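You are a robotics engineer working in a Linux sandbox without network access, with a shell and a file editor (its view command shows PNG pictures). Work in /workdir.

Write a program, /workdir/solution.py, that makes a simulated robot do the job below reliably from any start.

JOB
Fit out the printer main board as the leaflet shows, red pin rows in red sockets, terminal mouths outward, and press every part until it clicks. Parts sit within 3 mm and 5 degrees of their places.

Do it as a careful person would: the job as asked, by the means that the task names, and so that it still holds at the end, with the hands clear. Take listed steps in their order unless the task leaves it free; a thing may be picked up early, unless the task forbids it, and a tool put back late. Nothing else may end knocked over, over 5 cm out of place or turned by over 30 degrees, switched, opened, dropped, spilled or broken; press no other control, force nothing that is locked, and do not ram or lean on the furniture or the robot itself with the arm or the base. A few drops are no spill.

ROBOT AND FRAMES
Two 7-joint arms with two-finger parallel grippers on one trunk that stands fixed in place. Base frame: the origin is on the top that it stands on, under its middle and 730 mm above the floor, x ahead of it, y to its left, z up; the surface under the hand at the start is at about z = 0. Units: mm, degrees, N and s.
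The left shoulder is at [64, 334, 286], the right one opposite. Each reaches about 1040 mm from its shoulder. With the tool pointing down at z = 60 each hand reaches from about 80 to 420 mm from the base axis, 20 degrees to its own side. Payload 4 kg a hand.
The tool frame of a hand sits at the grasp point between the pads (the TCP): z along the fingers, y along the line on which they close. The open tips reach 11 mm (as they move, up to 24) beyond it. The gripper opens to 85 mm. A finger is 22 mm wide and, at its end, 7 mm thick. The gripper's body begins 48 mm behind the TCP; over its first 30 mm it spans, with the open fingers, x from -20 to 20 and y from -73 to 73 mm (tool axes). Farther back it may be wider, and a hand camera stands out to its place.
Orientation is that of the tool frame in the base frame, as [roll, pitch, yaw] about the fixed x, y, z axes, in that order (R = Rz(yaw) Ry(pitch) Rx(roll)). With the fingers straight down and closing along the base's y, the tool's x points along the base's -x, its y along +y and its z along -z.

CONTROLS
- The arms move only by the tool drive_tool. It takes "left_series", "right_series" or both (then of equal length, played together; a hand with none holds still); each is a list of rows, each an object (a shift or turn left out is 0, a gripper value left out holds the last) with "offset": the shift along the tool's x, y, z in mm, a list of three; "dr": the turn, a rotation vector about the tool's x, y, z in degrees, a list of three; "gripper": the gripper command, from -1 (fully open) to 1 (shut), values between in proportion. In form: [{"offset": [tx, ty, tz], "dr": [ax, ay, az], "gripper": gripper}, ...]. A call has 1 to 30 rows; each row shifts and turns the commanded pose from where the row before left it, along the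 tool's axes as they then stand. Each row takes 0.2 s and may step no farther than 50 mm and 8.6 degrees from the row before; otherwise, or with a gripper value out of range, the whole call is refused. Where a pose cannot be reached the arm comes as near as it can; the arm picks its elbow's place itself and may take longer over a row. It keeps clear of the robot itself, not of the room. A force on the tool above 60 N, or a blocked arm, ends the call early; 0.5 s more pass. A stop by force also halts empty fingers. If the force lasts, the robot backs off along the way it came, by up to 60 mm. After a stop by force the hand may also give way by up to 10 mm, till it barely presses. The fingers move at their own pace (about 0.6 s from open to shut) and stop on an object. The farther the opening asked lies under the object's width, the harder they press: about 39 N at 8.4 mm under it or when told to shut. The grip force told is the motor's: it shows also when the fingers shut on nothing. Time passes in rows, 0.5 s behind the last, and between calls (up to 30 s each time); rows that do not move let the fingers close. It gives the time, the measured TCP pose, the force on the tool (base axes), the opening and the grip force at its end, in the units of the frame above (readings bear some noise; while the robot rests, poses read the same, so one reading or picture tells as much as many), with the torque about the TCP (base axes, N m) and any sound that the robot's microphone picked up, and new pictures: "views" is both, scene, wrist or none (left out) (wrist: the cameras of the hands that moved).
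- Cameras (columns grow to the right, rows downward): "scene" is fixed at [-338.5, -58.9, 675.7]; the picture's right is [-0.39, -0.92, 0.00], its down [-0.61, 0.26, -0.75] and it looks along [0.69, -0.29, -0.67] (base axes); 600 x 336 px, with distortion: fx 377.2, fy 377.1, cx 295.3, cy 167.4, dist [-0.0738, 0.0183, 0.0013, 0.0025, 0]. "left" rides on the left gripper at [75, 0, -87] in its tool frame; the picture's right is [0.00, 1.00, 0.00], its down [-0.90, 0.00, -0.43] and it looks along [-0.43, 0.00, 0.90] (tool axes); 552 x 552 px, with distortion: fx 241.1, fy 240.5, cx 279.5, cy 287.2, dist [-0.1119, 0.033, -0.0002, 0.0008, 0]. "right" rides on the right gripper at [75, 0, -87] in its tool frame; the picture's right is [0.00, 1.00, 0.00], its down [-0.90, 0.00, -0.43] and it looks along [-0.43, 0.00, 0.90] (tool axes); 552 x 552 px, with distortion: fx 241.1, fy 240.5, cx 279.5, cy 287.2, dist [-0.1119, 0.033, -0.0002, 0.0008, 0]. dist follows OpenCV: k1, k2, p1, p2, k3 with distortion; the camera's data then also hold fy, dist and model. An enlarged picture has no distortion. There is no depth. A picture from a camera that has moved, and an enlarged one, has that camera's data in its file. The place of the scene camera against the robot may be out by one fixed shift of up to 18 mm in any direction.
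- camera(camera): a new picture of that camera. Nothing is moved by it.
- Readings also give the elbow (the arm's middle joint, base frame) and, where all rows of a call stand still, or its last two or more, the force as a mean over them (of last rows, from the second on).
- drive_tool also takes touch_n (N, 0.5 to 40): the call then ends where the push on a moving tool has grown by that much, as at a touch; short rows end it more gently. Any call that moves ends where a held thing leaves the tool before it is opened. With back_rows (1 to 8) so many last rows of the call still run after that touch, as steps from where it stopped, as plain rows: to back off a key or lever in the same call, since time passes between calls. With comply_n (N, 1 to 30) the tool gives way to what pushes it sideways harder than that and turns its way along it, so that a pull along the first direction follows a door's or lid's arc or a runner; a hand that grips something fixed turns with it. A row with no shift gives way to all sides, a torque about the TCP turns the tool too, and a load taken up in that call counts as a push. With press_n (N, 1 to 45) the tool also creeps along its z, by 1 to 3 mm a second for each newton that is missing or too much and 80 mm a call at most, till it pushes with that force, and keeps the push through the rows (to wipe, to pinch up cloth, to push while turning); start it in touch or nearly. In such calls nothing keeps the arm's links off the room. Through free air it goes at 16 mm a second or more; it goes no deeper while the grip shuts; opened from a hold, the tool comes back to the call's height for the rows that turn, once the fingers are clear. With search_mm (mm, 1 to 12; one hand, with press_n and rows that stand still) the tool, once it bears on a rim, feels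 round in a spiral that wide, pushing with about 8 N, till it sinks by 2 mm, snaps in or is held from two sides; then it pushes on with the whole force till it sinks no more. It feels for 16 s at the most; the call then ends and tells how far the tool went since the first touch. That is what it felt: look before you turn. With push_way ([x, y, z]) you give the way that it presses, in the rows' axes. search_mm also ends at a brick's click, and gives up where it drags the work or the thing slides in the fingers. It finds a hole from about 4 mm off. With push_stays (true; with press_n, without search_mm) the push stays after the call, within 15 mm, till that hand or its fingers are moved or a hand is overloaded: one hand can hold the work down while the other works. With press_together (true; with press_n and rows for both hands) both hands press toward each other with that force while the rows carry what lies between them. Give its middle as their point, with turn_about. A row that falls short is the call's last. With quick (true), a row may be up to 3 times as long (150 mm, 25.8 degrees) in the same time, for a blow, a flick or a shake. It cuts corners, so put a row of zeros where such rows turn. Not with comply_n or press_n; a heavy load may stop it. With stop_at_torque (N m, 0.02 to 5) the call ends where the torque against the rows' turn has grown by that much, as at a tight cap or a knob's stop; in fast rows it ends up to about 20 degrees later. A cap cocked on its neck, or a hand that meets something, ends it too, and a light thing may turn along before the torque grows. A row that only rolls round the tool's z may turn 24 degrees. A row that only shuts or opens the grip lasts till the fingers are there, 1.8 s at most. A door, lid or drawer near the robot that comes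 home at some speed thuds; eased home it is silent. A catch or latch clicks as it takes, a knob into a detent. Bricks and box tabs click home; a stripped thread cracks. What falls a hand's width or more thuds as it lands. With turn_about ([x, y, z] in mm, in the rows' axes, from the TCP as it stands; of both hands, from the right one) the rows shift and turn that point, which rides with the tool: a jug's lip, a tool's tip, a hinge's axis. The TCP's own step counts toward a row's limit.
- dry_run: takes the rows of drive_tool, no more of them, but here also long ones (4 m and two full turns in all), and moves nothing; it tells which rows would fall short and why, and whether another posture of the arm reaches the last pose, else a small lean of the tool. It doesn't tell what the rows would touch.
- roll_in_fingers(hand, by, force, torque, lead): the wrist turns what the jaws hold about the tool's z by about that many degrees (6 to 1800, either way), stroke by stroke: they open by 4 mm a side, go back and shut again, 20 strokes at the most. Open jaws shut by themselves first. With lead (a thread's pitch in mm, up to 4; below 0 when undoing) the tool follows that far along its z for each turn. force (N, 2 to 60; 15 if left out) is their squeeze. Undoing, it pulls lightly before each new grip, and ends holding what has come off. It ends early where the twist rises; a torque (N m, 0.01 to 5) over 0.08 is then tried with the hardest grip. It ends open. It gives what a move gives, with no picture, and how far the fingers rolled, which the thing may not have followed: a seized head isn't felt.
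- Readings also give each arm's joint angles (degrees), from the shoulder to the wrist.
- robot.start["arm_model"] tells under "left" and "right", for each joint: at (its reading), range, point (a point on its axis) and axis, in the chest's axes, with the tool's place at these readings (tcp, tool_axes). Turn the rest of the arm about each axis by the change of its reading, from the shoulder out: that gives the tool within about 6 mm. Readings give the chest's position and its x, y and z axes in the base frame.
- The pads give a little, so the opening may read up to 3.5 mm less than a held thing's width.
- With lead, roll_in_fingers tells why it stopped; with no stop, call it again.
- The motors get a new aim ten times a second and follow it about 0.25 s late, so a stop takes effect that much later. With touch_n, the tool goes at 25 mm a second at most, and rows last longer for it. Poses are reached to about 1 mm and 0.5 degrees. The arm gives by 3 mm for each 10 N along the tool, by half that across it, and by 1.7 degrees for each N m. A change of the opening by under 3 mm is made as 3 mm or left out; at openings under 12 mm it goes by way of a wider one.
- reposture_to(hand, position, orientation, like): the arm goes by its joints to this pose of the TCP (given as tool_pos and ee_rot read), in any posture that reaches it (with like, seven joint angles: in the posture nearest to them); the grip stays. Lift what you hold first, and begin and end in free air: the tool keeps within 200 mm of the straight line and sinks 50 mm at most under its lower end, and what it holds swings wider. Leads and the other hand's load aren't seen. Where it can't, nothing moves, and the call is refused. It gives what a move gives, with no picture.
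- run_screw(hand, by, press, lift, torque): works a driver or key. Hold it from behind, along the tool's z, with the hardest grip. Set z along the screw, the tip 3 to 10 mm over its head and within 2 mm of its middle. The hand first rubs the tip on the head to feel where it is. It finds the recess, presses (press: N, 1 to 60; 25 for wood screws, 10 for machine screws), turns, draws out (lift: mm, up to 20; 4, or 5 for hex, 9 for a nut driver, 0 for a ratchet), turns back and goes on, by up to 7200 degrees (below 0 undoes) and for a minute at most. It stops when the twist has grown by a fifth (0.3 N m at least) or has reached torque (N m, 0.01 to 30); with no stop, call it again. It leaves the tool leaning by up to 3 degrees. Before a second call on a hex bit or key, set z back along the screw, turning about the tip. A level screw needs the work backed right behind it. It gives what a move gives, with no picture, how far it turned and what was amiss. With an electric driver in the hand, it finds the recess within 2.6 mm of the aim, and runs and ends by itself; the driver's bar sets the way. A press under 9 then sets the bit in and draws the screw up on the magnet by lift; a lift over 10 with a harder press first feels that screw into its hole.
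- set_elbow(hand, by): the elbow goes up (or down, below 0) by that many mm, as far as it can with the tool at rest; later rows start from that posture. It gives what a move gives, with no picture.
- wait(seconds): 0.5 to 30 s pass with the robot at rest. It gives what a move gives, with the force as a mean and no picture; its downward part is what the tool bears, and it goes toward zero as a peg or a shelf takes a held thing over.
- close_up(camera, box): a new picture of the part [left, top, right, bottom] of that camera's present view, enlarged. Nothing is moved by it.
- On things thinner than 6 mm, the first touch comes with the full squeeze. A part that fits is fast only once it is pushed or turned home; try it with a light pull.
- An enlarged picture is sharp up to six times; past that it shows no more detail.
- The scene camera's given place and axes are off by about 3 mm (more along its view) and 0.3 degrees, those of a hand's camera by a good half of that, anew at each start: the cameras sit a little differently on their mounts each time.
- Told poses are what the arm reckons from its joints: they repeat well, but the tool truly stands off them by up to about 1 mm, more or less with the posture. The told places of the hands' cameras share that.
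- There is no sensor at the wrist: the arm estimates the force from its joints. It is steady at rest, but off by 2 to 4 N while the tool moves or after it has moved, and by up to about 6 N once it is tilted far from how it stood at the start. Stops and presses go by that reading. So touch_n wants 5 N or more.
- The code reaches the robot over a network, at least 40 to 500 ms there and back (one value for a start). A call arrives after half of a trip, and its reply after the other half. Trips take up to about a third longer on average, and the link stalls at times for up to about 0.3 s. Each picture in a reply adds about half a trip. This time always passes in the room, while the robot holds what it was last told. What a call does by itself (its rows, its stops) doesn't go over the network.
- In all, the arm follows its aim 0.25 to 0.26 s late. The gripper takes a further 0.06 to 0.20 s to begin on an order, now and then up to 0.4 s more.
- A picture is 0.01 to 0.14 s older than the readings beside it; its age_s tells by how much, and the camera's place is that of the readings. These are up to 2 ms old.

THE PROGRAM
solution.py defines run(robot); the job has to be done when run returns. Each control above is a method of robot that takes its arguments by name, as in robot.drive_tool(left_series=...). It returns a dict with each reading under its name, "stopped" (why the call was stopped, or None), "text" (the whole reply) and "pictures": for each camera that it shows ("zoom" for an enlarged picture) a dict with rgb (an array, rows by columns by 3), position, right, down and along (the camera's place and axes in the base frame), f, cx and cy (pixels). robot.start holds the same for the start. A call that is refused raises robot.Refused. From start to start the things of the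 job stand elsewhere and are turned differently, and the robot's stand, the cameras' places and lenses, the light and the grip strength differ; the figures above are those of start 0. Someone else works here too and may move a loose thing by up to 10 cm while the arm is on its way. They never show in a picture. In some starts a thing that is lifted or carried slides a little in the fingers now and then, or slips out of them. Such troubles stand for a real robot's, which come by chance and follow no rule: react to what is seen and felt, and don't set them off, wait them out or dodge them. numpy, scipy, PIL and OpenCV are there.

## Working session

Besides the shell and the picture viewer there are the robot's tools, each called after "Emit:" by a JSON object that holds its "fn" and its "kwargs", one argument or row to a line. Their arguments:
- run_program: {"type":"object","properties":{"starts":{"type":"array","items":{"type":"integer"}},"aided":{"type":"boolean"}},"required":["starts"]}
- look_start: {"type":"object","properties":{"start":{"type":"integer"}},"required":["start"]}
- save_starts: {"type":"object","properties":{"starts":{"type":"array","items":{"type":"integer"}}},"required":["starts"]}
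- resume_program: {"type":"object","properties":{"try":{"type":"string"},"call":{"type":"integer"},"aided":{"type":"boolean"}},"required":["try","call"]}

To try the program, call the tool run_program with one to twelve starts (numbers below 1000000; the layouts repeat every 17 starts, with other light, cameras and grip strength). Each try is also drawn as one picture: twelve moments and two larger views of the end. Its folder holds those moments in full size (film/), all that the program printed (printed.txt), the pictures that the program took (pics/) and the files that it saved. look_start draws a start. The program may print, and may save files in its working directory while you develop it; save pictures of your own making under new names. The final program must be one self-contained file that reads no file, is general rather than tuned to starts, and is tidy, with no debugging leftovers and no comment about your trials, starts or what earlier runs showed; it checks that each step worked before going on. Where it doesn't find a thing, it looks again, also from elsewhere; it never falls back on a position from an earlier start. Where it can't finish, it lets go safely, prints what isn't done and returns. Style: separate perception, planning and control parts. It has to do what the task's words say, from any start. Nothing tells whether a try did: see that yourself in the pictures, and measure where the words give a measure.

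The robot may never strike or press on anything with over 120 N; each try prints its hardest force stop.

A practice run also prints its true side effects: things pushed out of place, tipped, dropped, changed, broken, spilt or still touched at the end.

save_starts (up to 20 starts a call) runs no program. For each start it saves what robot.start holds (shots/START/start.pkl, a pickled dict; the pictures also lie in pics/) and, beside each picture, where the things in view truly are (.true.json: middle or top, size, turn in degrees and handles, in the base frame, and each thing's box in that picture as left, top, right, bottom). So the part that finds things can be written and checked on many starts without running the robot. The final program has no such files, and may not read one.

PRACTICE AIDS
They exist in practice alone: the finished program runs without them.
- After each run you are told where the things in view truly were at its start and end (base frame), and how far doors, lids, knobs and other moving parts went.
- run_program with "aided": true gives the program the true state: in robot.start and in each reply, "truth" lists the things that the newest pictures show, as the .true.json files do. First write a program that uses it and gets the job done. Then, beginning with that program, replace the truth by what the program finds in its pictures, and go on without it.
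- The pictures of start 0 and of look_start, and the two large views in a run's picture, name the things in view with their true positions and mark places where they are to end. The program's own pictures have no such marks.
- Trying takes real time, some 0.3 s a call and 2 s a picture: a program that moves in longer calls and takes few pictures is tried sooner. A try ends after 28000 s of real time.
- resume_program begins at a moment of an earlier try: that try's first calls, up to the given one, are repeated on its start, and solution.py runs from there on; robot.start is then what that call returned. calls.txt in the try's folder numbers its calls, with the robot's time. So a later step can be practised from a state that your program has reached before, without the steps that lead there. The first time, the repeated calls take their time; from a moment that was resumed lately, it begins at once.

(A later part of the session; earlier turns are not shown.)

```bash
cd /workdir; cat src/60_arm.py src/65_crew.py src/80_handler.py
```

```text
# ======================================================================
# Control: one arm
# ======================================================================

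GUARD = 9.0             # newtons that end a move which should touch nothing
TOUCH = 6.0             # newtons that tell a touch


class Setback(Exception):
    """A step did not go as planned; some things may have gone astray in it."""

    def __init__(self, message, *astray):
        super().__init__(message)
        self.astray = astray


class Arm:
    """Moves one hand and keeps track of what it was told."""

    def __init__(self, link, name):
        self.link, self.name = link, name
        start = link.robot.start
        self.reach = Reach(Kinematics(start["arm_model"][name], np.array(start["chest position"])))
        self.lens = start["pictures"][name]
        self.mount_error = np.eye(4)
        self.offsets = [np.zeros(3)]            # of the tool as its pictures tell it, from the tool as it reads
        self.aim = self.pose
        self.stop = None                        # the stop at which the hand is down among things
        self.held = None                        # the part in the fingers
        self.grasp = self.hold = None           # its pose in the tool frame: as it was taken, and as it was last seen

    def body(self):
        """The hand with what it holds, in the tool frame."""
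        boxes = hand_boxes(self.opening)
        return boxes + self.held.kind.solid.at(self.hold) if self.held else boxes

    def read(self, key):
        return self.link.readings[f"{self.name}_{key}"]

    @property
    def pose(self):
        R = Rotation.from_euler("xyz", self.read("ee_rot"), degrees=True).as_matrix()
        return frame(R, self.read("tool_pos") + self.offset)

    @property
    def offset(self):
        return np.mean(self.offsets[-8:], axis=0)

    @property
    def posture(self):
        return np.radians(self.read("joint angles"))

    @property
    def opening(self):
        return float(self.read("finger_gap"))

    @property
    def has_hold(self):
        """Whether something keeps the fingers apart, once they have been shut."""
        return self.opening > 1.5

    @property
    def force(self):
        return np.array(self.read("contact_force"), float)

    def drive(self, rows, **options):
        return self.link.call("drive_tool", **{f"{self.name}_series": rows}, **options)["stopped"]

    def slide(self, T, step=20.0, **options):
        """Take the tool straight to a pose; gives the reason if it was stopped on the way."""
        count = int(np.ceil(max(distance_between(self.aim, T) / step, angle_between(self.aim, T) / 6, 1)))
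        poses = [blend(self.aim, T, i / count) for i in range(count + 1)]
        changes = [inverse(a) @ b for a, b in zip(poses, poses[1:])]
        rows = [{"offset": D[:3, 3].tolist(), "dr": Rotation.from_matrix(D[:3, :3]).as_rotvec(degrees=True).tolist()}
                for D in changes]
        for first in range(0, count, 30):
            stopped = self.drive(rows[first:first + 30], **options)
            if stopped:
                line = (T - self.aim)[:3, 3]
                on_line = blend(self.aim, T, np.clip((self.pose - self.aim)[:3, 3] @ line / max(line @ line, 1), 0, 1))
                self.aim = on_line if "touch_n" in options and distance_between(on_line, self.pose) < 3 else self.pose
                return stopped
        self.aim = T
        return None

    def approach(self, stop, tool, short=0.0):
        """From a stop's posture, go down to a tool pose near the stop's own, or short of it; tells whether all was free."""
        self.stop = stop
        heights = (stop.height, short) if short < stop.height else (short,)
        return not any(self.slide(moved(tool, height * stop.way), 4, touch_n=GUARD) for height in heights)

    def withdraw(self):
        """If the hand is down at a stop, take it straight back up; tells whether it got there in one go."""
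        stop, self.stop = self.stop, None
        if stop is None:
            return True
        above = moved(self.aim, max(stop.height + (stop.tool - self.aim)[:3, 3] @ stop.way, 0) * stop.way)
        if self.slide(above, 8):
            self.slide(above, 8)
            return False
        return True

    def push(self, way, limit, room):
        """Push along a way until something snaps in or slips, the force reaches a limit or the room is used up.

        The arm bends aside under load, which the aim makes up for. It eases off in the end.
        """
        start, calm, snaps, opening = self.pose, self.force, self.link.snaps, self.opening
        across = np.eye(3) - np.outer(way, way)
        for _ in range(20):
            force, gone = -self.force @ way, (self.pose - start)[:3, 3]
            slipped = np.linalg.norm(across @ gone) > 3 or abs(self.opening - opening) > 1.5
            if self.link.snaps > snaps or slipped or force > limit or gone @ way > room:
                break
            if self.slide(moved(self.aim, np.clip((limit + 3 - force) / 3, 1.5, 5) * way + 0.25 * across @ (self.force - calm)), 2):
                break
        self.slide(frame(self.aim[:3, :3], self.pose[:3, 3]), 3)

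    def swing(self, q, halvings=3):
        """Go to a posture by the joints; where the robot refuses that in one go, by halves."""
        T = self.reach.kin.forward(q)[2][0]
        orientation = Rotation.from_matrix(T[:3, :3]).as_euler("xyz", degrees=True)
        try:
            reply = self.link.call("reposture_to", hand=self.name, position=(T[:3, 3] - self.offset).tolist(),
                                   orientation=orientation.tolist(), like=np.degrees(q).tolist())
        except self.link.robot.Refused:
            reply = None
        if reply is None and halvings:
            for goal in ((self.posture + q) / 2, q):
                self.swing(goal, halvings - 1)
            return
        stopped = reply["stopped"] if reply else self.slide(T)
        self.aim = T
        if stopped or distance_between(self.pose, T) > 5:
            self.aim = self.pose
            raise Setback(f"the {self.name} arm did not get to where it should")

    def set_opening(self, opening):
        self.drive([{"gripper": float(np.clip(1 - 2 * opening / FULL_OPENING, -1, 1))}])

    def look(self, point, radius):
        """An enlarged picture of what lies within a radius of a point."""
        lens = self.lens
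        p = apply(inverse(self.pose @ CAMERA_MOUNT @ self.mount_error), point)
        if p[2] < 20:
            raise Setback("the place is behind the camera")
        span = p[:2] / p[2] + np.array([[-1, -1], [1, 1], [-1, 1], [1, -1]]) * radius / p[2]
        r2 = np.minimum(np.sum(span ** 2, axis=1, keepdims=True), 2.5)
        pixels = span * (1 + lens["dist"][0] * r2 + lens["dist"][1] * r2 ** 2) * lens["f"] + (lens["cx"], lens["cy"])
        size = lens["rgb"].shape[0]
        half = np.clip(np.ptp(pixels, axis=0).max() / 2, size / 12, size / 2)
        middle = np.clip((pixels.min(axis=0) + pixels.max(axis=0)) / 2, half, size - half)
        box = np.round(np.concatenate([middle - half, middle + half])).astype(int).tolist()
        picture = self.link.call("close_up", camera=self.name, box=box)["pictures"]["zoom"]
        view = View(picture["rgb"], picture["f"], picture["cx"], picture["cy"],
                    camera_pose(picture), self.mount_error, self.opening)
        before = self.offset
        self.offsets.append(view.tool[:3, 3] - self.read("tool_pos"))
        self.aim = moved(self.aim, self.offset - before)
        return view


class Link:
    """The connection to the robot, with its newest readings and a count of the snaps that it has heard."""

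    def __init__(self, robot):
        self.robot = robot
        self.readings = dict(robot.start)
        self.snaps = 0

    def call(self, control, **arguments):
        reply = getattr(self.robot, control)(**arguments)
        self.readings.update(reply)
        heard = " ".join(line for line in reply["text"].splitlines() if line.startswith("heard"))
        self.snaps += heard.count("snap") + heard.count("click")
        return reply


# ======================================================================
# Control: the two arms together
# ======================================================================

class Crew:
    """One arm works at a time, while the other one waits out of the way."""

    def __init__(self, robot, world):
        self.link, self.world = Link(robot), world
        self.arms = {name: Arm(self.link, name) for name in HANDS}
        self.parked = {name: arm.reach.postures(PARKED[name], world.room)[0][0] for name, arm in self.arms.items()}

    def other(self, arm):
        return self.arms[HANDS[1 - HANDS.index(arm.name)]]

    def obstacles(self, arm, *without):
        """What an arm has to keep clear of once the other one is parked."""
        other = self.other(arm)
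        return self.world.obstacles(*without) + other.reach.body(self.parked[other.name])

    def is_parked(self, arm):
        return np.abs(arm.posture - self.parked[arm.name]).max() < np.radians(8)

    def park(self, arm):
        if not self.is_parked(arm):
            self.move(arm, self.parked[arm.name])

    def rise(self, arm):
        """From its start, take a hand over the leaflet, away from the wall and up above the things on the bench."""
        x, y, z = arm.aim[:3, 3]
        share = 190 / max(BENCH[:3, 1] @ (x, y, 0), 190)
        for place in ((x, y, max(z, LEAFLET_CLEAR_AT)), (x * share, y * share, max(z, SURVEY_HEIGHT))):
            if np.linalg.norm(place - arm.aim[:3, 3]) > 1:
                arm.slide(frame(arm.aim[:3, :3], place), 30)

    def move(self, arm, posture):
        other = self.other(arm)
        obstacles = self.world.obstacles(arm.held) + self.world.unexplored + other.reach.body(other.posture)
        way = arm.reach.path(arm.posture, posture, obstacles, arm.body())
        if way is None:
            ends = arm.posture, self.parked[arm.name], posture
            legs = [arm.reach.path(a, b, obstacles, arm.body()) for a, b in zip(ends, ends[1:])]
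            if not all(legs):
                raise Setback(f"no free way for the {arm.name} arm")
            way = legs[0] + legs[1]
        for q in way:
            arm.swing(q)

    def travel(self, arm, posture):
        self.park(self.other(arm))
        self.move(arm, posture)

    def picture(self, arm, place, radius):
        """A picture of a place from where an arm stands."""
        view, other = arm.look(place, radius), self.other(arm)
        view.arms = view.fingers + (arm.reach.limbs(arm.posture) + other.reach.body(other.posture)).grown(10)
        return view

    def look(self, place, radius, distance, earlier=(), arms=None, slant=25):
        """A picture of a place from a viewpoint that adds to the earlier ones."""
        options = []
        for arm in arms or self.arms.values():
            found = viewpoints(arm.reach, arm.posture, place, min(radius / 3, 12), distance,
                               self.obstacles(arm), self.world.unexplored, arm.body(), earlier, slant)
            options += [(cost + 2 * (not self.is_parked(self.other(arm))), arm, q) for cost, q in found[:3]]
        for _, arm, posture in sorted(options, key=lambda option: option[0]):
            try:
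                self.travel(arm, posture)
            except Setback:
                continue
            return self.picture(arm, place, radius)
        raise Setback("no viewpoint on the place")




# ======================================================================
# Control: handling one part
# ======================================================================

PUSH_IN_GRIP, PUSH_WITH_TIPS = 46.0, 50.0
TIGHT_GAP = 1.3         # by which each pad backs off from a part in a tight seat
NUDGES = ((0, 0), (0, 0), (-0.9, 0), (0.9, 0), (0, -0.9), (0, 0.9))     # along the pads and across, for one try after another
# how far things are commonly off: in mm along three axes, and by how many degrees they are tipped and turned
ON_BENCH, IN_FINGERS, IN_SEAT = (2, 2, 0.6, 1, 4), (0.6, 1.2, 0.5, 1, 1), (0.3, 0.3, 5, 2, 1)


class Handler:
    """Carries out transfers, and checks each of their steps."""

    def __init__(self, crew):
        self.crew, self.world, self.link = crew, crew.world, crew.link

    def carry_out(self, transfer, regrip):
        """Carry out a transfer. If asked, a part that has slid in the fingers is left to be taken anew."""
        arm, passed = transfer.arm, [transfer.pick.posture]
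        self.come_to(transfer)
        if isinstance(transfer, Drag):
            return self.drag(transfer)
        try:
            self.take(transfer)
            for q in transfer.way:
                arm.swing(q)
                passed.append(q)
            if transfer.seat:
                self.insert(transfer, regrip)
            else:
                self.set_down(transfer)
        except Setback as setback:
            arm.withdraw()
            if arm.held:
                self.put_back(transfer, passed)
            raise Setback(str(setback), *setback.astray, transfer.part)

    def sight(self, thing, T, view, axes, sway, steps=None):
        others = self.world.solids(thing, self.world.the(WORK_BOARD))
        others = others[others.distances(apply(T, thing.kind.shape.middle))[0] < thing.kind.shape.radius + 60]
        return track(thing.kind, T, view, axes, sway, others, steps)

    def confirm(self, thing, view):
        """Refresh the pose of a thing that lies still."""
        seen = self.sight(thing, thing.pose, view, np.eye(3), ON_BENCH)
        if not seen.as_expected:
            raise Setback(f"the {thing.kind.name} is not where it was", thing)
        self.world.put(thing, seen.pose)

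    def look_at(self, arm, thing):
        self.confirm(thing, self.crew.picture(arm, thing.middle, thing.kind.shape.radius + 14))

    def measure_hold(self, arm, view):
        """Refresh the pose in which the fingers hold their part; tells whether it has slid."""
        seen = self.sight(arm.held, view.tool @ arm.grasp, view, view.tool[:3, [2, 0, 1]], IN_FINGERS)
        if not (arm.has_hold and seen.as_expected):
            raise Setback(f"the {arm.held.kind.name} is not in the fingers as it should be")
        arm.hold, arm.held.pose = inverse(view.tool) @ seen.pose, seen.pose
        step = step_between(arm.grasp, arm.hold, arm.held.kind.shape.middle)
        slid = np.linalg.norm(step[:3]) > 1.8 or angle_between(arm.grasp, arm.hold) > 5
        if slid:
            arm.grasp = arm.hold
        return slid

    def check_room(self, transfer, tool):
        """Hand and arm have to fit in at the put also if the part has slid in the fingers."""
        arm = transfer.arm
        q, obstacles = arm.reach.follow(arm.posture, tool), self.crew.obstacles(arm, transfer.part)
        if (q is None or arm.reach.slack(q[None], obstacles)[0] < -TRAVEL_MARGIN
                or transfer.grip.hand(False).at(tool).clearances(obstacles).min() < -1.2):
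            raise Setback(f"there is no room to put the {transfer.part.kind.name} as it is held")

    def come_to(self, transfer):
        """Bring the hand above the part, opened just enough, and see that the part is still there."""
        arm, opening = transfer.arm, transfer.grip.opening
        if arm.opening > opening + 3:
            arm.set_opening(opening)
        self.crew.travel(arm, transfer.pick.posture)
        if abs(arm.opening - opening) > 1:
            arm.set_opening(opening)
        self.look_at(arm, transfer.part)

    def take(self, transfer):
        arm, part, grip = transfer.arm, transfer.part, transfer.grip
        tool = part.pose @ grip.tool
        arm.approach(transfer.pick, tool)
        if distance_between(arm.pose, tool) > 3:
            raise Setback(f"something is in the way to the {part.kind.name}")
        arm.set_opening(0)
        if not arm.has_hold or arm.opening > grip.width + 2.5 or grip.square and arm.opening < grip.width - 4.5:
            arm.set_opening(grip.opening)
            raise Setback(f"the fingers did not close on the {part.kind.name}")
        arm.held, arm.grasp = part, grip.squeezed(inverse(arm.pose) @ part.pose, part.kind.shape.middle)
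        arm.hold = arm.grasp
        if not arm.withdraw():
            raise Setback(f"the {part.kind.name} did not come up with the fingers")

    def let_go(self, arm):
        """Open the fingers, wide of all of the part if there is room for that, and take them up."""
        part, arm.held = arm.held, None
        part.pose = arm.pose @ arm.hold
        narrow = arm.opening + 2 * SIDE_GAP + 1
        wide = max(2 * np.abs(part.kind.solid.at(arm.hold).corners()[:, 1]).max() + 2 * SIDE_GAP, narrow)
        roomy = wide < narrow + 10 and finger_boxes(narrow, wide).at(arm.pose).clearances(self.world.obstacles(part)).min() > 0.5
        arm.set_opening(wide if roomy else narrow)
        arm.withdraw()

    def slip_out(self, arm, width, aside):
        """Let go of a part in a tight seat: the fingers barely open, and move aside from the neighbour before they rise."""
        arm.held.pose, arm.held = arm.pose @ arm.hold, None
        arm.set_opening(width + 2 * TIGHT_GAP)
        arm.slide(moved(arm.aim, TIGHT_GAP / 2 * aside))
        arm.withdraw()
        arm.set_opening(width + 3 * SIDE_GAP)

    def lower(self, arm, stop, tool):
        """Bring the held part down toward a tool pose until it bears on something, and leave it there."""
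        if arm.approach(stop, tool, 6):
            arm.slide(moved(arm.aim, -14 * Z), 1, touch_n=TOUCH)
        self.let_go(arm)

    def put_back(self, transfer, passed):
        """After a setback, take the part back the way it came, unless the fingers have lost it."""
        arm = transfer.arm
        arm.set_opening(0)
        if arm.has_hold:
            with contextlib.suppress(Setback):
                for q in reversed(passed):
                    if np.abs(q - arm.posture).max() > np.radians(3):
                        arm.swing(q)
                self.lower(arm, transfer.pick, transfer.pick.tool)
        if arm.held:
            self.leave(arm)

    def leave(self, arm):
        """Leave whatever the fingers hold on what lies below them."""
        arm.set_opening(0)
        if arm.has_hold:
            depth = arm.body().at(arm.aim).corners()[:, 2].min()
            arm.stop = Stop(moved(arm.aim, -depth * Z), Z, depth, arm.posture, 0)
            arm.slide(moved(arm.aim, -(depth + 8) * Z), 3, touch_n=TOUCH)
        self.let_go(arm)

    def set_down(self, transfer):
        arm, part, tool = transfer.arm, transfer.part, transfer.put.tool
        if transfer.grip.square:
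            part.pose = arm.pose @ arm.hold
            if self.measure_hold(arm, self.crew.picture(arm, part.middle, part.kind.shape.radius + 12)):
                tool = transfer.goal @ inverse(arm.hold)
                self.check_room(transfer, tool)
        self.lower(arm, transfer.put, tool)
        part.pose = self.world.fallen(part.kind, part.pose)
        self.look_at(arm, part)

    def drag(self, transfer):
        """Draw a part along under the finger tips, and see that it has come along."""
        arm, part, before = transfer.arm, transfer.part, transfer.part.pose
        tool = part.pose @ transfer.grip.tool
        if arm.approach(transfer.pick, tool, 6) and arm.slide(moved(tool, -6 * Z), 1, touch_n=TOUCH):
            level = moved(transfer.put.tool, (arm.aim - transfer.put.tool)[2, 3] * Z)
            arm.slide(level, 2.5, press_n=TOUCH + 1, push_way=(-level[2, :3]).tolist())
            part.pose = transfer.goal
        arm.withdraw()
        self.look_at(arm, part)
        if distance_between(before, part.pose) < 2 and angle_between(before, part.pose) < 8:
            raise Setback(f"the {part.kind.name} did not come along with the finger tips")

    def picture_at_seat(self, arm, place, part, carrier):
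        return self.crew.picture(arm, place, max(part.kind.shape.radius + 20, min(carrier.kind.shape.radius, 55)))

    def line_up(self, transfer, place, regrip):
        """See the held part and its carrier in one picture; gives the tool pose that has the part at a place on it."""
        arm, part, carrier = transfer.arm, transfer.part, transfer.carrier
        part.pose = arm.pose @ arm.hold
        view = self.picture_at_seat(arm, (part.middle + apply(carrier.pose, place[:3, 3])) / 2, part, carrier)
        if self.measure_hold(arm, view) and regrip:
            raise Setback(f"the {part.kind.name} has slid in the fingers")
        self.confirm(carrier, view)
        tool = carrier.pose @ place @ inverse(arm.hold)
        self.check_room(transfer, tool)
        return tool

    def enter(self, transfer, place, regrip):
        """Bring the held part down into its seat, and push it home if the grip can do that.

        A part that has gone in some way is never pulled back, since it would lift its carrier.
        """
        arm, seat, way, snaps = transfer.arm, transfer.seat, transfer.put.way, self.link.snaps

        def height():
            return (inverse(transfer.carrier.pose @ place) @ arm.pose @ arm.hold)[2, 3]

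        def is_in():
            return self.link.snaps > snaps or height() < max(0.62 * seat.depth, min(touched, seat.depth) - 1.5)

        across = transfer.grip.hold[1, :3]
        for tries, nudge in enumerate(NUDGES):
            tool = self.line_up(transfer, place @ shift(*np.dot(nudge, (np.cross(Z, across), across))), regrip)
            if arm.approach(transfer.put, tool, seat.depth + 12):
                arm.slide(moved(tool, -7 * way), 1, touch_n=TOUCH)
            touched = height()
            if not is_in() and touched < seat.depth + 2.5:
                arm.push(-way, min(seat.entry + 3 * tries, PUSH_IN_GRIP), 3)
            if self.link.snaps == snaps and is_in() and arm.has_hold:
                arm.push(-way, PUSH_IN_GRIP, height() + 2.5)
            if not arm.has_hold:
                raise Setback(f"the {seat.kind.name} has slipped out of the fingers")
            if is_in():
                return
            arm.withdraw()
        raise Setback(f"the {seat.kind.name} does not go into its seat")

    def insert(self, transfer, regrip):
        """Put the held part into its seat, and see that it is all the way in."""
        arm, carrier = transfer.arm, transfer.carrier
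        place, snaps = inverse(carrier.pose) @ transfer.goal, self.link.snaps
        self.enter(transfer, place, regrip)
        if transfer.seat.tight:
            self.slip_out(arm, transfer.grip.width, carrier.pose[:3, 0])
        else:
            self.let_go(arm)
        self.drive_home(transfer.seat, transfer.part, place, snaps, arm)

    def drive_home(self, seat, part, place, snaps, arm=None):
        """See that a part which stands in its seat has snapped home, or else press it with the finger tips.

        An arm that has just let go of it can see it from where it is.
        """
        carrier, points = self.world.the(seat.carrier), part.kind.press_points * 2
        arm = arm or self.press(seat, part, points[0], seat.depth)
        for point in (*points, None):
            height = self.inspect(arm, part, carrier, place)
            if abs(height) < (3 if self.link.snaps > snaps else 1 if point is None else 0):
                return self.world.note_home(seat, part, place)
            if point is None or not -3 < height < seat.depth + 2:
                raise Setback(f"the {part.kind.name} is not home in its seat", part)
            arm = self.press(seat, part, point, height)

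    def inspect(self, arm, part, carrier, place):
        """How far above home a part is that stands free in its seat."""
        view = self.picture_at_seat(arm, apply(carrier.pose @ place, part.kind.shape.middle), part, carrier)
        self.confirm(carrier, view)
        home = carrier.pose @ place
        seen = self.sight(part, home, view, home[:3, :3], IN_SEAT, [height * Z for height in (0, 2.5, 5)])
        if not seen.as_expected:
            raise Setback(f"the {part.kind.name} did not stay in its seat", part)
        part.pose = seen.pose
        return (inverse(home) @ part.pose)[2, 3]

    def press(self, seat, part, point, height):
        """Press a part home with the tips of the shut fingers; gives the arm that did."""
        found = Planner(self.crew, seat).press_stop(part, point)
        if not found:
            raise Setback(f"there is no room to press the {part.kind.name}")
        arm, stop = found
        self.crew.travel(arm, stop.posture)
        arm.set_opening(0)
        if arm.approach(stop, stop.tool, 6):
            arm.slide(moved(stop.tool, -8 * stop.way), 1, touch_n=TOUCH)
            arm.push(-stop.way, PUSH_WITH_TIPS, height + 3)
        arm.withdraw()
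        arm.set_opening(40)
        return arm
```

```bash
cd /workdir; cat dev/tr.py; ls runs/021_start7; grep -h -o "stopped.\{0,140\}" runs/02[012]_*/trace.txt 2>/dev/null | sed 's/[0-9.-]\+/N/g' | sort | uniq -c | sort -rn | head -20; cat dev/log.py
```

```text
"""compact trace: tr.py run start [from to] [-a]"""
import sys,re,glob
a=[x for x in sys.argv[1:] if not x.startswith('-')]; f=glob.glob(f'/workdir/runs/*{a[0]}_start{a[1]}/trace.txt')[-1]
lo,hi=(int(a[2]),int(a[3])) if len(a)>2 else (0,99999); n=0; full='-a' in sys.argv; brief='-b' in sys.argv
for l in open(f):
    m=re.match(r'(\d+) t',l)
    if m: n=int(m[1])
    if not lo<=n<=hi or 'times; it has' in l or l.startswith("    {'stopped in"): continue
    l=re.sub(r' +',' ',l.rstrip()).replace('[ ','[').replace(' ]',']')
    if m:
        if not full or 'close_up' in l: continue
        l=re.sub(r' r\d+ ',' ',l).replace('drive_too ','').replace('g[] ','').replace("{'touch_n': ",'T').replace('.0}','').replace('reposture','rp')
        l=re.sub(r'stopped in row (\d+) \(\w+ hand\): the force on the tool changed.*',r'TOUCH@\1',l)
    else:
        if brief and not re.search('PLAN|SETBACK|SEAT|FAIL|heard|Error',l): continue
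        l=('%d'%n)+l.replace('# ','').replace('track ','').replace('stepper ','').replace('main ','').replace(', ',' ').replace('step ','')
    print(l[:200])
calls.txt
film
film.png
keep.pkl
pics
printed.txt
solution.py
texts.txt
trace.txt
    179 stopped in row N (left hand): the force on the tool changed by as much as was asked; the commanded pose now lies on the row's line, as far along a
    179 stopped in row N (left hand)': "the force on the tool changed by as much as was asked; the commanded pose now lies on the row's line, as far along
    112 stopped in row N (right hand): the force on the tool changed by as much as was asked; the commanded pose now lies on the row's line, as far along 
    112 stopped in row N (right hand)': "the force on the tool changed by as much as was asked; the commanded pose now lies on the row's line, as far alon
     44 stopped in row N (right hand): the force on the tool changed by as much as was asked; the commanded pose now lies on the row's line, as far along a
     44 stopped in row N (right hand)': "the force on the tool changed by as much as was asked; the commanded pose now lies on the row's line, as far along
     25 stopped in row N (left hand): the force on the tool changed by as much as was asked; the commanded pose now lies on the row's line, as far along as
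     25 stopped in row N (left hand)': "the force on the tool changed by as much as was asked; the commanded pose now lies on the row's line, as far along 
      6 stopped (right hand): the held thing left the tool; the commanded pose is now the measured one
      6 stopped (right hand)': 'the held thing left the tool; the commanded pose is now the measured one'}
      3 stopped"]
      3 stopped = selfNdrive(rows[first:first + N], **options)
      2 stopped in row N (left hand): the held thing left the tool; the commanded pose is now the measured one
      2 stopped in row N (left hand)': 'the held thing left the tool; the commanded pose is now the measured one'}
"""dev logging helpers"""
import sys; sys.path.insert(0,'/workdir/dev')
import lib
from lib import *
import pickle,time
np.set_printoptions(precision=1,suppress=True,linewidth=170)
NAMES={'stepper driver':'stepper driver','radio module':'radio module','red fuse':'board fuse','yellow fuse':'board fuse','green terminal':'terminal block','orange terminal':'terminal block','fan bridge':'fan bridge','fan':'driver fan','main board':'printer main board','work board':'small work board'}
class Tap:
    def __init__(s,link):
        s.link=link; s.truth=link.robot.start.get('truth') or []; s.n=0; call=link.call
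        def call2(c,**k):
            r=call(c,**k); s.n+=1
            if r.get('truth'): s.truth=r['truth']
            return r
        link.call=call2
    def err(s,kind,T):
        m=apply(T,kind.shape.middle); c=[t for t in s.truth if t['name']==NAMES[kind.name]]
        if not c: return 'no truth'
        t=min(c,key=lambda t:np.linalg.norm(m-t['centre']))
        return 'err %s tilt %.0f/%d'%(m-t['centre'],np.degrees(np.arccos(np.clip(T[2,2],-1,1))),t['tilt'])
def bench(p): return apply(inverse(BENCH),p).round()
class Trace:
    """writes every call to trace.txt"""
    def __init__(s,crew,name='trace.txt'):
        s.f=open(name,'w'); link=crew.link; call=link.call; s.n=0; s.crew=crew; s.t0=time.time(); s.texts=open('texts.txt','w')
        s.limit=1e9
        def call2(c,**k):
            if time.time()-s.t0>s.limit: s.limit=1e9; raise TimeoutError('real time limit')
            try: r=call(c,**k)
            except link.robot.Refused as e:
                s.say('REFUSED',c,k.get('hand'),np.round(k.get('like',[])),str(e)[:150]); raise
            s.n+=1
            h=k.get('hand') or k.get('camera') or ('left' if 'left_series' in k else 'right')
            rows=k.get(h+'_series'); what=''
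            if rows: what='%d rows %s g%s'%(len(rows),np.round(np.sum([x.get('offset',[0,0,0]) for x in rows],axis=0),2),[round(x['gripper'],2) for x in rows if 'gripper' in x])
            opts={a:b for a,b in k.items() if a not in('left_series','right_series','hand','position','orientation','like','camera')}
            R=link.readings
            s.f.write('%d t%.1f r%.0f %s %s %s %s -> p%s F%s gap %.1f %s\n'%(s.n,R['t'],time.time()-s.t0,c[:9],h[0],what,opts or '',np.array(R[h+'_tool_pos']),np.array(R[h+'_contact_force']),R[h+'_finger_gap'],'' if c=='close_up' else r.get('stopped') or ''))
            extra={a:b for a,b in r.items() if not a.startswith(('left','right','chest')) and a not in('t','text','pictures','stopped','truth')}
            if extra: s.f.write('    %s\n'%extra)
            s.texts.write('--- %d\n%s\n'%(s.n,r['text'])); s.f.flush(); s.texts.flush()
            return r
        link.call=call2
    def say(s,*a): s.f.write('  # '+' '.join(str(x) for x in a)+'\n'); s.f.flush()
def pose6(T): return '%s %s'%(np.round(T[:3,3],2).tolist(),np.round(Rotation.from_matrix(T[:3,:3]).as_rotvec(degrees=True),1).tolist())
def restore(robot,s):
    from st import state
    from t_plan import world
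    w=world(s); c=Crew(robot,w)
    if s==9: errs={h:e[0] for h,e in state(9)[0]['arms'].items()}
    else:
        cal={**pickle.load(open('/workdir/dev/cal_0.pkl','rb')),**pickle.load(open('/workdir/dev/cal_8.pkl','rb'))}; errs={h:cal[s,h][0] for h in HANDS}
    for h,a in c.arms.items(): a.mount_error=errs[h]
    return w,c
```

```bash
cd /workdir; cat src/45_motion.py src/47_sight.py
```

```text
# ======================================================================
# Planning: collision-free postures and paths
# ======================================================================

TWISTS = np.radians(np.arange(-160, 161, 10.0))
TRAVEL_MARGIN = 8.0
# ways to try: their height, into how many pieces they are cut, and how many detours may be tried
LOW_WAYS = (0, 1, 0), (90, 4, 0), (120, 4, 0), (120, 8, 40), (180, 6, 60)
ALL_WAYS = LOW_WAYS + ((340, 4, 100), (500, 2, 150))


def joint_travel(qa, qb):
    """A cost for going from one posture to another."""
    change = np.abs(qa - qb)
    return change.max(axis=-1) / 3 + change[..., :6].sum(axis=-1) / 5


class Reach:
    """Which postures of one arm are free, and paths between them."""

    def __init__(self, kinematics):
        self.kin = kinematics
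        x, y, z = kinematics.shoulder
        self.base = Boxes.column(x, y, 53, 0, z - 110) + Boxes.column(x, y, 66, z - 110, z + 55)
        self.random = np.random.default_rng(0)

    def links(self, q):
        """Balls along the upper arm and the forearm, their radii, and the tool poses."""
        elbow, wrist, T = self.kin.forward(q)
        up, fore = np.array([0.2, 0.4, 0.6, 0.8, 1.0]), np.array([0.25, 0.5, 0.75, 1.0])
        shoulder = self.kin.shoulder
        balls = np.concatenate([shoulder + up[:, None] * (elbow - shoulder)[:, None],
                                elbow[:, None] + fore[:, None] * (wrist - elbow)[:, None]], axis=1)
        return balls, np.array([62, 58, 58, 62, 72, 60, 52, 50, 60.0]), T

    def limbs(self, q):
        """Boxes around the arm without its hand, at one posture."""
        (elbow,), (wrist,), _ = self.kin.forward(q)
        return sum((Boxes.column(0, 0, radius, -55, np.linalg.norm(b - a) + 70).at(frame(aligning(Z, b - a), a))
                    for a, b, radius in ((self.kin.shoulder, elbow, 56), (elbow, wrist, 75))), self.base)

    def body(self, q):
        """The whole arm at one posture, as an obstacle for the other one."""
        return self.limbs(q) + hand_boxes(FULL_OPENING).at(self.kin.forward(q)[2]).grown(20)

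    def slack(self, q, obstacles):
        """How much more room than they need the links have from the obstacles, and the hand from its own arm."""
        balls, radii, T = self.links(q)
        room = obstacles.distances(balls).min(axis=1).reshape(len(q), -1) - radii
        own = self.base.distances(balls[:, 6:]).min(axis=1).reshape(len(q), -1) - radii[6:]
        hand = HAND_BALLS[:, :3] @ T[:, :3, :3].transpose(0, 2, 1) + T[:, None, :3, 3]
        fold = (np.linalg.norm(hand[:, :, None] - balls[:, None, :4], axis=3)
                - HAND_BALLS[:, 3, None] - radii[:4]).min(axis=(1, 2))
        return np.minimum(np.minimum(room.min(axis=1), own.min(axis=1)) - TRAVEL_MARGIN, fold - 5)

    def strain(self, q):
        """How awkward postures are: near a stop or a stretched wrist, or with the elbow swung out."""
        elbow, wrist, _ = self.kin.forward(q)
        line = unit(wrist - self.kin.shoulder)
        out = elbow - self.kin.shoulder
        out = unit(out - line * np.sum(out * line, axis=1, keepdims=True))
        up = unit(Z - line * line[:, 2:])
        swing = np.degrees(np.arccos(np.clip(np.sum(out * up, axis=1), -1, 1)))
        d = np.degrees(np.abs(q))
        return ((swing / 35) ** 2 + (np.maximum(25 - self.kin.margin(q), 0) / 14) ** 2
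                + (np.maximum(25 - d[:, 5], 0) / 9) ** 2 + (np.maximum(30 - d[:, 3], 0) / 10) ** 2
                + (np.maximum(d[:, 2] - 90, 0) / 70) ** 2)

    def solutions(self, T, twists):
        """For each of a stack of tool poses, some postures and their strains, which are endless if they are of no use."""
        q = self.kin.backward(T, twists)
        usable = (self.kin.margin(q) > 4) & (np.abs(q[..., 5]) > np.radians(10)) & (q[..., 3] > np.radians(16))
        strains = np.full(usable.shape, np.inf)
        strains[usable] = self.strain(q[usable])
        return q, np.where(strains < 7, strains, np.inf)

    def least_strains(self, T):
        """Roughly, the least strain with which each of a stack of tool poses is reached."""
        return self.solutions(T, TWISTS[4:-4:3])[1].min(axis=1)

    def postures(self, T, obstacles, near=None):
        """Free postures for a tool pose and their costs, the best first."""
        q, cost = self.solutions(T, TWISTS)
        q, cost = q[np.isfinite(cost)], cost[np.isfinite(cost)]
        if len(q):
            free = self.slack(q, obstacles) > 0
            q, cost = q[free], cost[free]
        if near is not None:
            cost = cost + joint_travel(q, near)
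        order = np.argsort(cost)
        return q[order], cost[order]

    def follow(self, q, T):
        """The posture that a short straight move from q to the pose T ends in, or None."""
        found = self.kin.backward(T, q[2] + np.radians([0, -4, 4, -8, 8]))[0]
        found = found[(self.kin.margin(found) > 3) & (found[:, 3] > np.radians(10))]
        if not len(found):
            return None
        best = found[np.argmin(np.abs(found - q).sum(axis=1))]
        return best if np.abs(best - q).max() < np.radians(45) else None

    def swing_clear(self, qa, qb, obstacles, hand, ceiling):
        """Whether the arm may go from one posture to another straight by its joints, its tool under a ceiling."""
        count = int(np.degrees(np.abs(qb - qa).max()) / 2) + 2
        q = qa + np.linspace(0, 1, count)[1:, None] * (qb - qa)
        T = self.kin.forward(np.vstack([qa, q]))[2]
        p = T[:, :3, 3]
        chord = unit(p[-1] - p[0])
        along = np.clip((p - p[0]) @ chord, 0, np.linalg.norm(p[-1] - p[0]))
        if (np.linalg.norm(p - p[0] - along[:, None] * chord, axis=1).max() > 120 or p[:, 2].max() > ceiling
                or p[:, 2].min() < min(p[0, 2], p[-1, 2]) - 25 or T[:, 2, 2].max() > 0.1):
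            return False
        solid = obstacles + self.base
        first = hand.at(T[0]).clearances(solid, TRAVEL_MARGIN + 1).min()
        needed = np.minimum(TRAVEL_MARGIN, first - 0.5 + np.linalg.norm(p[1:] - p[0], axis=1) * 0.1)
        least_slack = min(0, self.slack(qa[None], obstacles)[0] - 0.5)
        for some in (slice(None, None, 4), slice(None)):
            room = hand.at(T[1:][some]).clearances(solid, TRAVEL_MARGIN + 1).reshape(-1, len(hand)).min(axis=1)
            if (room < needed[some]).any() or self.slack(q[some], obstacles).min() < least_slack:
                return False
        return True

    def carried(self, q, place):
        """The posture q with its tool brought to a place by the shoulder and the elbow alone."""
        steps = np.eye(7)[[0, 1, 3]] * 0.01
        for _ in range(6):
            p = self.kin.forward(np.vstack([q, q + steps]))[2][:, :3, 3]
            q = q + np.clip(np.linalg.lstsq((p[1:] - p[0]).T, place - p[0], rcond=0.02)[0], -30, 30) @ steps
            q = np.clip(q, self.kin.limits[:, 0] + 0.08, self.kin.limits[:, 1] - 0.08)
        return q

    def via(self, qa, qb, share, height, obstacles, stray=0.0):
        """A free posture a share of the way from qa to qb, with the tool at a height on the straight line, or None.

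        It may stray from that at random.
        """
        q = qa + share * (qb - qa) + self.random.normal(0, 0.5 * stray, 7)
        Ta, Tb, T = self.kin.forward(np.array([qa, qb, q]))[2]
        line = Ta + share * (Tb - Ta)
        place = (*(line[:2, 3] + self.random.normal(0, 120 * stray, 2)), max(line[2, 3], height))
        axis = line[:3, 2] - self.random.uniform(0, 2 * stray) * Z
        found = np.vstack([self.carried(q, place), self.postures(frame(aligning(T[:3, 2], axis) @ T[:3, :3], place), obstacles)[0]])
        slack = self.slack(found, obstacles)
        costs = joint_travel(found, q) + np.maximum(15 - slack, 0) / 25 + 0.25 * (np.arange(len(found)) == 0)
        costs[(slack < 0) | (np.abs(found[:, 5]) < np.radians(7))] = np.inf
        return found[costs.argmin()] if np.isfinite(costs.min()) else None

    def path(self, qa, qb, obstacles, hand, ways=ALL_WAYS):
        """Postures to pass on the way from qa to qb, as low as may be; None if there is no way."""
        def clear(a, b):
            return self.swing_clear(a, b, obstacles, hand, top + 50)

        ends = self.kin.forward(np.array([qa, qb]))[2][:, 2, 3]
        for height, pieces, tries in ways:
            top = max(height, *ends)
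            vias = [self.via(qa, qb, share, height, obstacles) for share in np.linspace(0, 1, pieces + 1) if height]
            way = [qa, *(q for q in vias if q is not None), qb]
            if not all(map(clear, way, way[1:])):
                strays = (self.via(qa, qb, self.random.uniform(), self.random.uniform(max(height - 200, 90), top + 20),
                                   obstacles, self.random.uniform(0.1, 1)) for _ in range(tries))
                way = tries and way_through(qa, qb, itertools.chain(vias, strays), clear)
            if way:
                return shortened(way, clear)
        return None


def way_through(qa, qb, postures, clear):
    """Grow a tree of clear moves from each end toward one posture after another, until the two meet."""
    trees = [[[qa]], [[qb]]]
    for goal in (q for q in postures if q is not None):
        arrived = []
        for tree, free in zip(trees, (clear, lambda a, b: clear(b, a))):
            nearest = sorted(tree, key=lambda branch: np.linalg.norm(branch[-1] - goal))[:3]
            branch = next((branch for branch in nearest if free(branch[-1], goal)), None)
            if branch:
                tree.append(branch + [goal])
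                arrived.append(tree[-1])
        if len(arrived) == 2:
            return arrived[0] + arrived[1][-2::-1]
    return None


def shortened(way, clear):
    """A way without its first posture, and without those that can be passed by."""
    kept, i = [], 0
    while i < len(way) - 1:
        i = next((j for j in range(len(way) - 1, i + 1, -1) if clear(way[i], way[j])), i + 1)
        kept.append(way[i])
    return kept
# ======================================================================
# Planning: where to look from
# ======================================================================

# the tool's lean, and the angle from the tool's axis at which the place is seen
STANCES = ((0, 0), (0, 15), (0, 30), (0, -14), (-15, 30), (20, -12), (-25, 20), (25, 25), (-35, 5), (40, 25))


def camera_toward(place, yaw, lean, angle, distance):
    """The tool pose whose camera sees a place from a distance."""
    R = pointing_down(yaw, lean)
    return frame(R, place - R @ (CAMERA_MOUNT[:3, 3] + distance * turn(Y, -angle) @ Z))


def in_sight(eye, place, spread, obstacles):
    """The share of a patch around a place that the obstacles leave visible."""
    across = aligning(Z, eye - place)[:, :2].T * spread
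    targets = place + np.vstack([np.zeros(3), across, -across])
    sight = targets - eye
    return np.mean(obstacles.entries(eye, unit(sight)).min(axis=1) > np.linalg.norm(sight, axis=1) - spread - 4)


def viewpoints(reach, now, place, spread, distance, obstacles, unexplored, hand, earlier=(), slant=25):
    """Postures that look at a place with their costs, the best first; earlier views are to be complemented."""
    solid, found = obstacles + reach.base, []
    for (lean, angle), yaw in itertools.product(STANCES, range(15, 360, 30)):
        for farther in (0, 50, 120):
            T = camera_toward(place, yaw, lean, angle, distance + farther)
            if hand.at(T).clearances(solid + unexplored, 15).min() > 12:
                break
        else:
            continue
        eye = apply(T, CAMERA_MOUNT[:3, 3])
        way = unit(eye - place)
        cost = farther / 40 + ((np.degrees(np.arccos(way[2])) - slant) / 20) ** 2
        cost += 12 * (1 - in_sight(eye, place, spread, solid))
        for view in earlier:
            parallax = np.degrees(np.arccos(np.clip(way @ unit(view.eye - place), -1, 1)))
            cost += (max(50 - parallax, 0) / 12) ** 2
        found.append((cost, T))
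    options = []
    for cost, T in sorted(found, key=lambda option: option[0]):
        if options and cost > min(option[0] for option in options) + 1:
            break
        postures, costs = reach.postures(T, obstacles + unexplored, now)
        if len(postures):
            options.append((cost + costs[0], postures[0]))
    return sorted(options, key=lambda option: option[0])
```

```bash
cd /workdir; python3 dev/tr.py 021 7 -b | cut -c1-190; n=$(grep -n -m1 "no free way" runs/021_start7/trace.txt | cut -d: -f1); sed -n "$((n-12)),$((n+14))p" runs/021_start7/trace.txt | cut -c1-200
```

```text
3 PLAN green terminal green terminal t90 l w24 s105 -15>-15 [510 -55] c16.2 [374. -142. 6.] 2s
19 PLAN green terminal green terminal t92 r w24 s30 62>-30 board c9.8 [516. -62. 18.] 1s
42 {'heard': 'snap'}
46 SEAT green terminal True
46 PLAN orange terminal orange terminal t90 r w14 s30 60>-30 board c9.7 [437. -145. 6.] 2s
57 SETBACK the right arm did not get to where it should
60 SETBACK the right arm did not get to where it should
67 PLAN orange terminal orange terminal t90 r w13 s45 -45>45 [156 34] c11.7 [504. -122. 7.] 2s
84 PLAN orange terminal orange terminal t0 l w13 s0 -0>0 board c2.6 [158. 35. 23.] 1s
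105 {'heard': 'snap'}
109 SEAT orange terminal True
109 PLAN fan bridge fan bridge t0 l w48 s0 0>0 board c2.6 [182. -55. 25.] 1s
128 {'heard': 'snap'}
132 SEAT fan bridge True
132 PLAN fan fan t0 l w40 s0 0>-1 ridge c2.5 [422. -77. 19.] 1s
133 SETBACK no free way for the left arm
133 PLAN fan fan t0 l w40 s0 -0>1 ridge c2.5 [422. -77. 19.] 0s
133 SETBACK no free way for the left arm
133 PLAN fan fan t0 l w40 s0 0>1 ridge c2.5 [422. -77. 19.] 0s
133 SETBACK no free way for the left arm
133 PLAN fan fan t0 l w40 s0 -0>1 ridge c3.0 [422. -77. 19.] 0s
133 SETBACK no free way for the left arm
133 PLAN fan fan t0 l w40 s15 15>15 ridge c4.3 [422. -77. 19.] 0s
151 {'heard': 'snap'}
155 SEAT fan True
128 t307.0 r825 drive_too l 3 rows [-1.06 -0.4   5.  ] g[]  -> p[ 288.7 -219.5   77.2] F[ 0.   4.6 21.1] gap 48.1 
    {'heard': 'snap'}
129 t308.6 r832 drive_too l 5 rows [  1.68   1.42 -13.6 ] g[]  -> p[ 288.7 -219.6   77.3] F[2.9 0.7 2.3] gap 48.1 
130 t310.2 r836 drive_too l 1 rows [0 0 0] g[-0.3]  -> p[ 287.7 -219.7   76.7] F[ 0.5 -0.3 -1.2] gap 55.7 
131 t311.8 r839 drive_too l 4 rows [ -0.16   0.32 -28.65] g[]  -> p[ 287.5 -219.6  105.4] F[ 1.  -1.2 -1.5] gap 55.7 
132 t311.8 r840 close_up l  {'box': [120, 143, 431, 454]} -> p[ 287.5 -219.6  105.4] F[ 1.  -1.2 -1.5] gap 55.7 
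    {'1.63 times; it has an f, cx and cy of its own': ''}
  # track main board m 0.74 s 0.46  step [0.54, -0.47, -0.25] [-0.1, -0.2, 0.1] err [-0.78  0.71 -0.19] tilt 1/0 pre [-0.8   1.35  0.05] tilt 0/0
  # track fan bridge m 0.90 s 0.87  step [0.0, -0.28, 1.69] [-0.2, -0.1, -0.1] err [-0.96 -0.24  0.26] tilt 1/0 pre [-0.78 -0.07 -1.43] tilt 1/0
  # SEAT fan bridge True
  # PLAN fan fan t0 l w40 s0 0>-1 ridge c2.5 [422. -77.  19.] 1s
133 t314.8 r847 drive_too l 1 rows [0 0 0] g[-0.08]  -> p[ 287.5 -219.5  105.1] F[ 1.2 -1.1 -1.5] gap 45.5 
  # SETBACK no free way for the left arm
  # PLAN fan fan t0 l w40 s0 -0>1 ridge c2.5 [422. -77.  19.] 0s
  # SETBACK no free way for the left arm
  # PLAN fan fan t0 l w40 s0 0>1 ridge c2.5 [422. -77.  19.] 0s
  # SETBACK no free way for the left arm
  # PLAN fan fan t0 l w40 s0 -0>1 ridge c3.0 [422. -77.  19.] 0s
  # SETBACK no free way for the left arm
  # PLAN fan fan t0 l w40 s15 15>15 ridge c4.3 [422. -77.  19.] 0s
134 t348.1 r935 reposture l   -> p[ 245.  -351.1  119.9] F[ 2.  -0.1 -1.2] gap 45.5 
135 t349.3 r939 reposture l   -> p[ 245.1 -351.2   73.3] F[ 0.9 -0.2 -0.2] gap 45.5 
136 t349.3 r940 close_up l  {'box': [216, 247, 341, 373]} -> p[ 245.1 -351.2   73.3] F[ 0.9 -0.2 -0.2] gap 45.5 
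    {'4.29 times; it has an f, cx and cy of its own': ''}
  # track fan m 0.96 s 0.89  step [1.23, -0.4, 0.16] [-0.1, -1.8, 0.1] err [-1.26  0.24  0.03] tilt 2/0 pre [-0.48  1.   -0.12] tilt 0/0
137 t350.4 r942 drive_too l 1 rows [ 0.19  0.31 -0.02] g[] {'touch_n': 9.0} -> p[ 244.8 -350.9   73.5] F[0.9 0.1 0.4] gap 45.5 
138 t352.6 r947 drive_too l 8 rows [-8.67 -0.07 28.72] g[] {'touch_n': 9.0} -> p[ 244.3 -351.    43.1] F[ 0.7 -0.7  0.4] gap 45.5 
```

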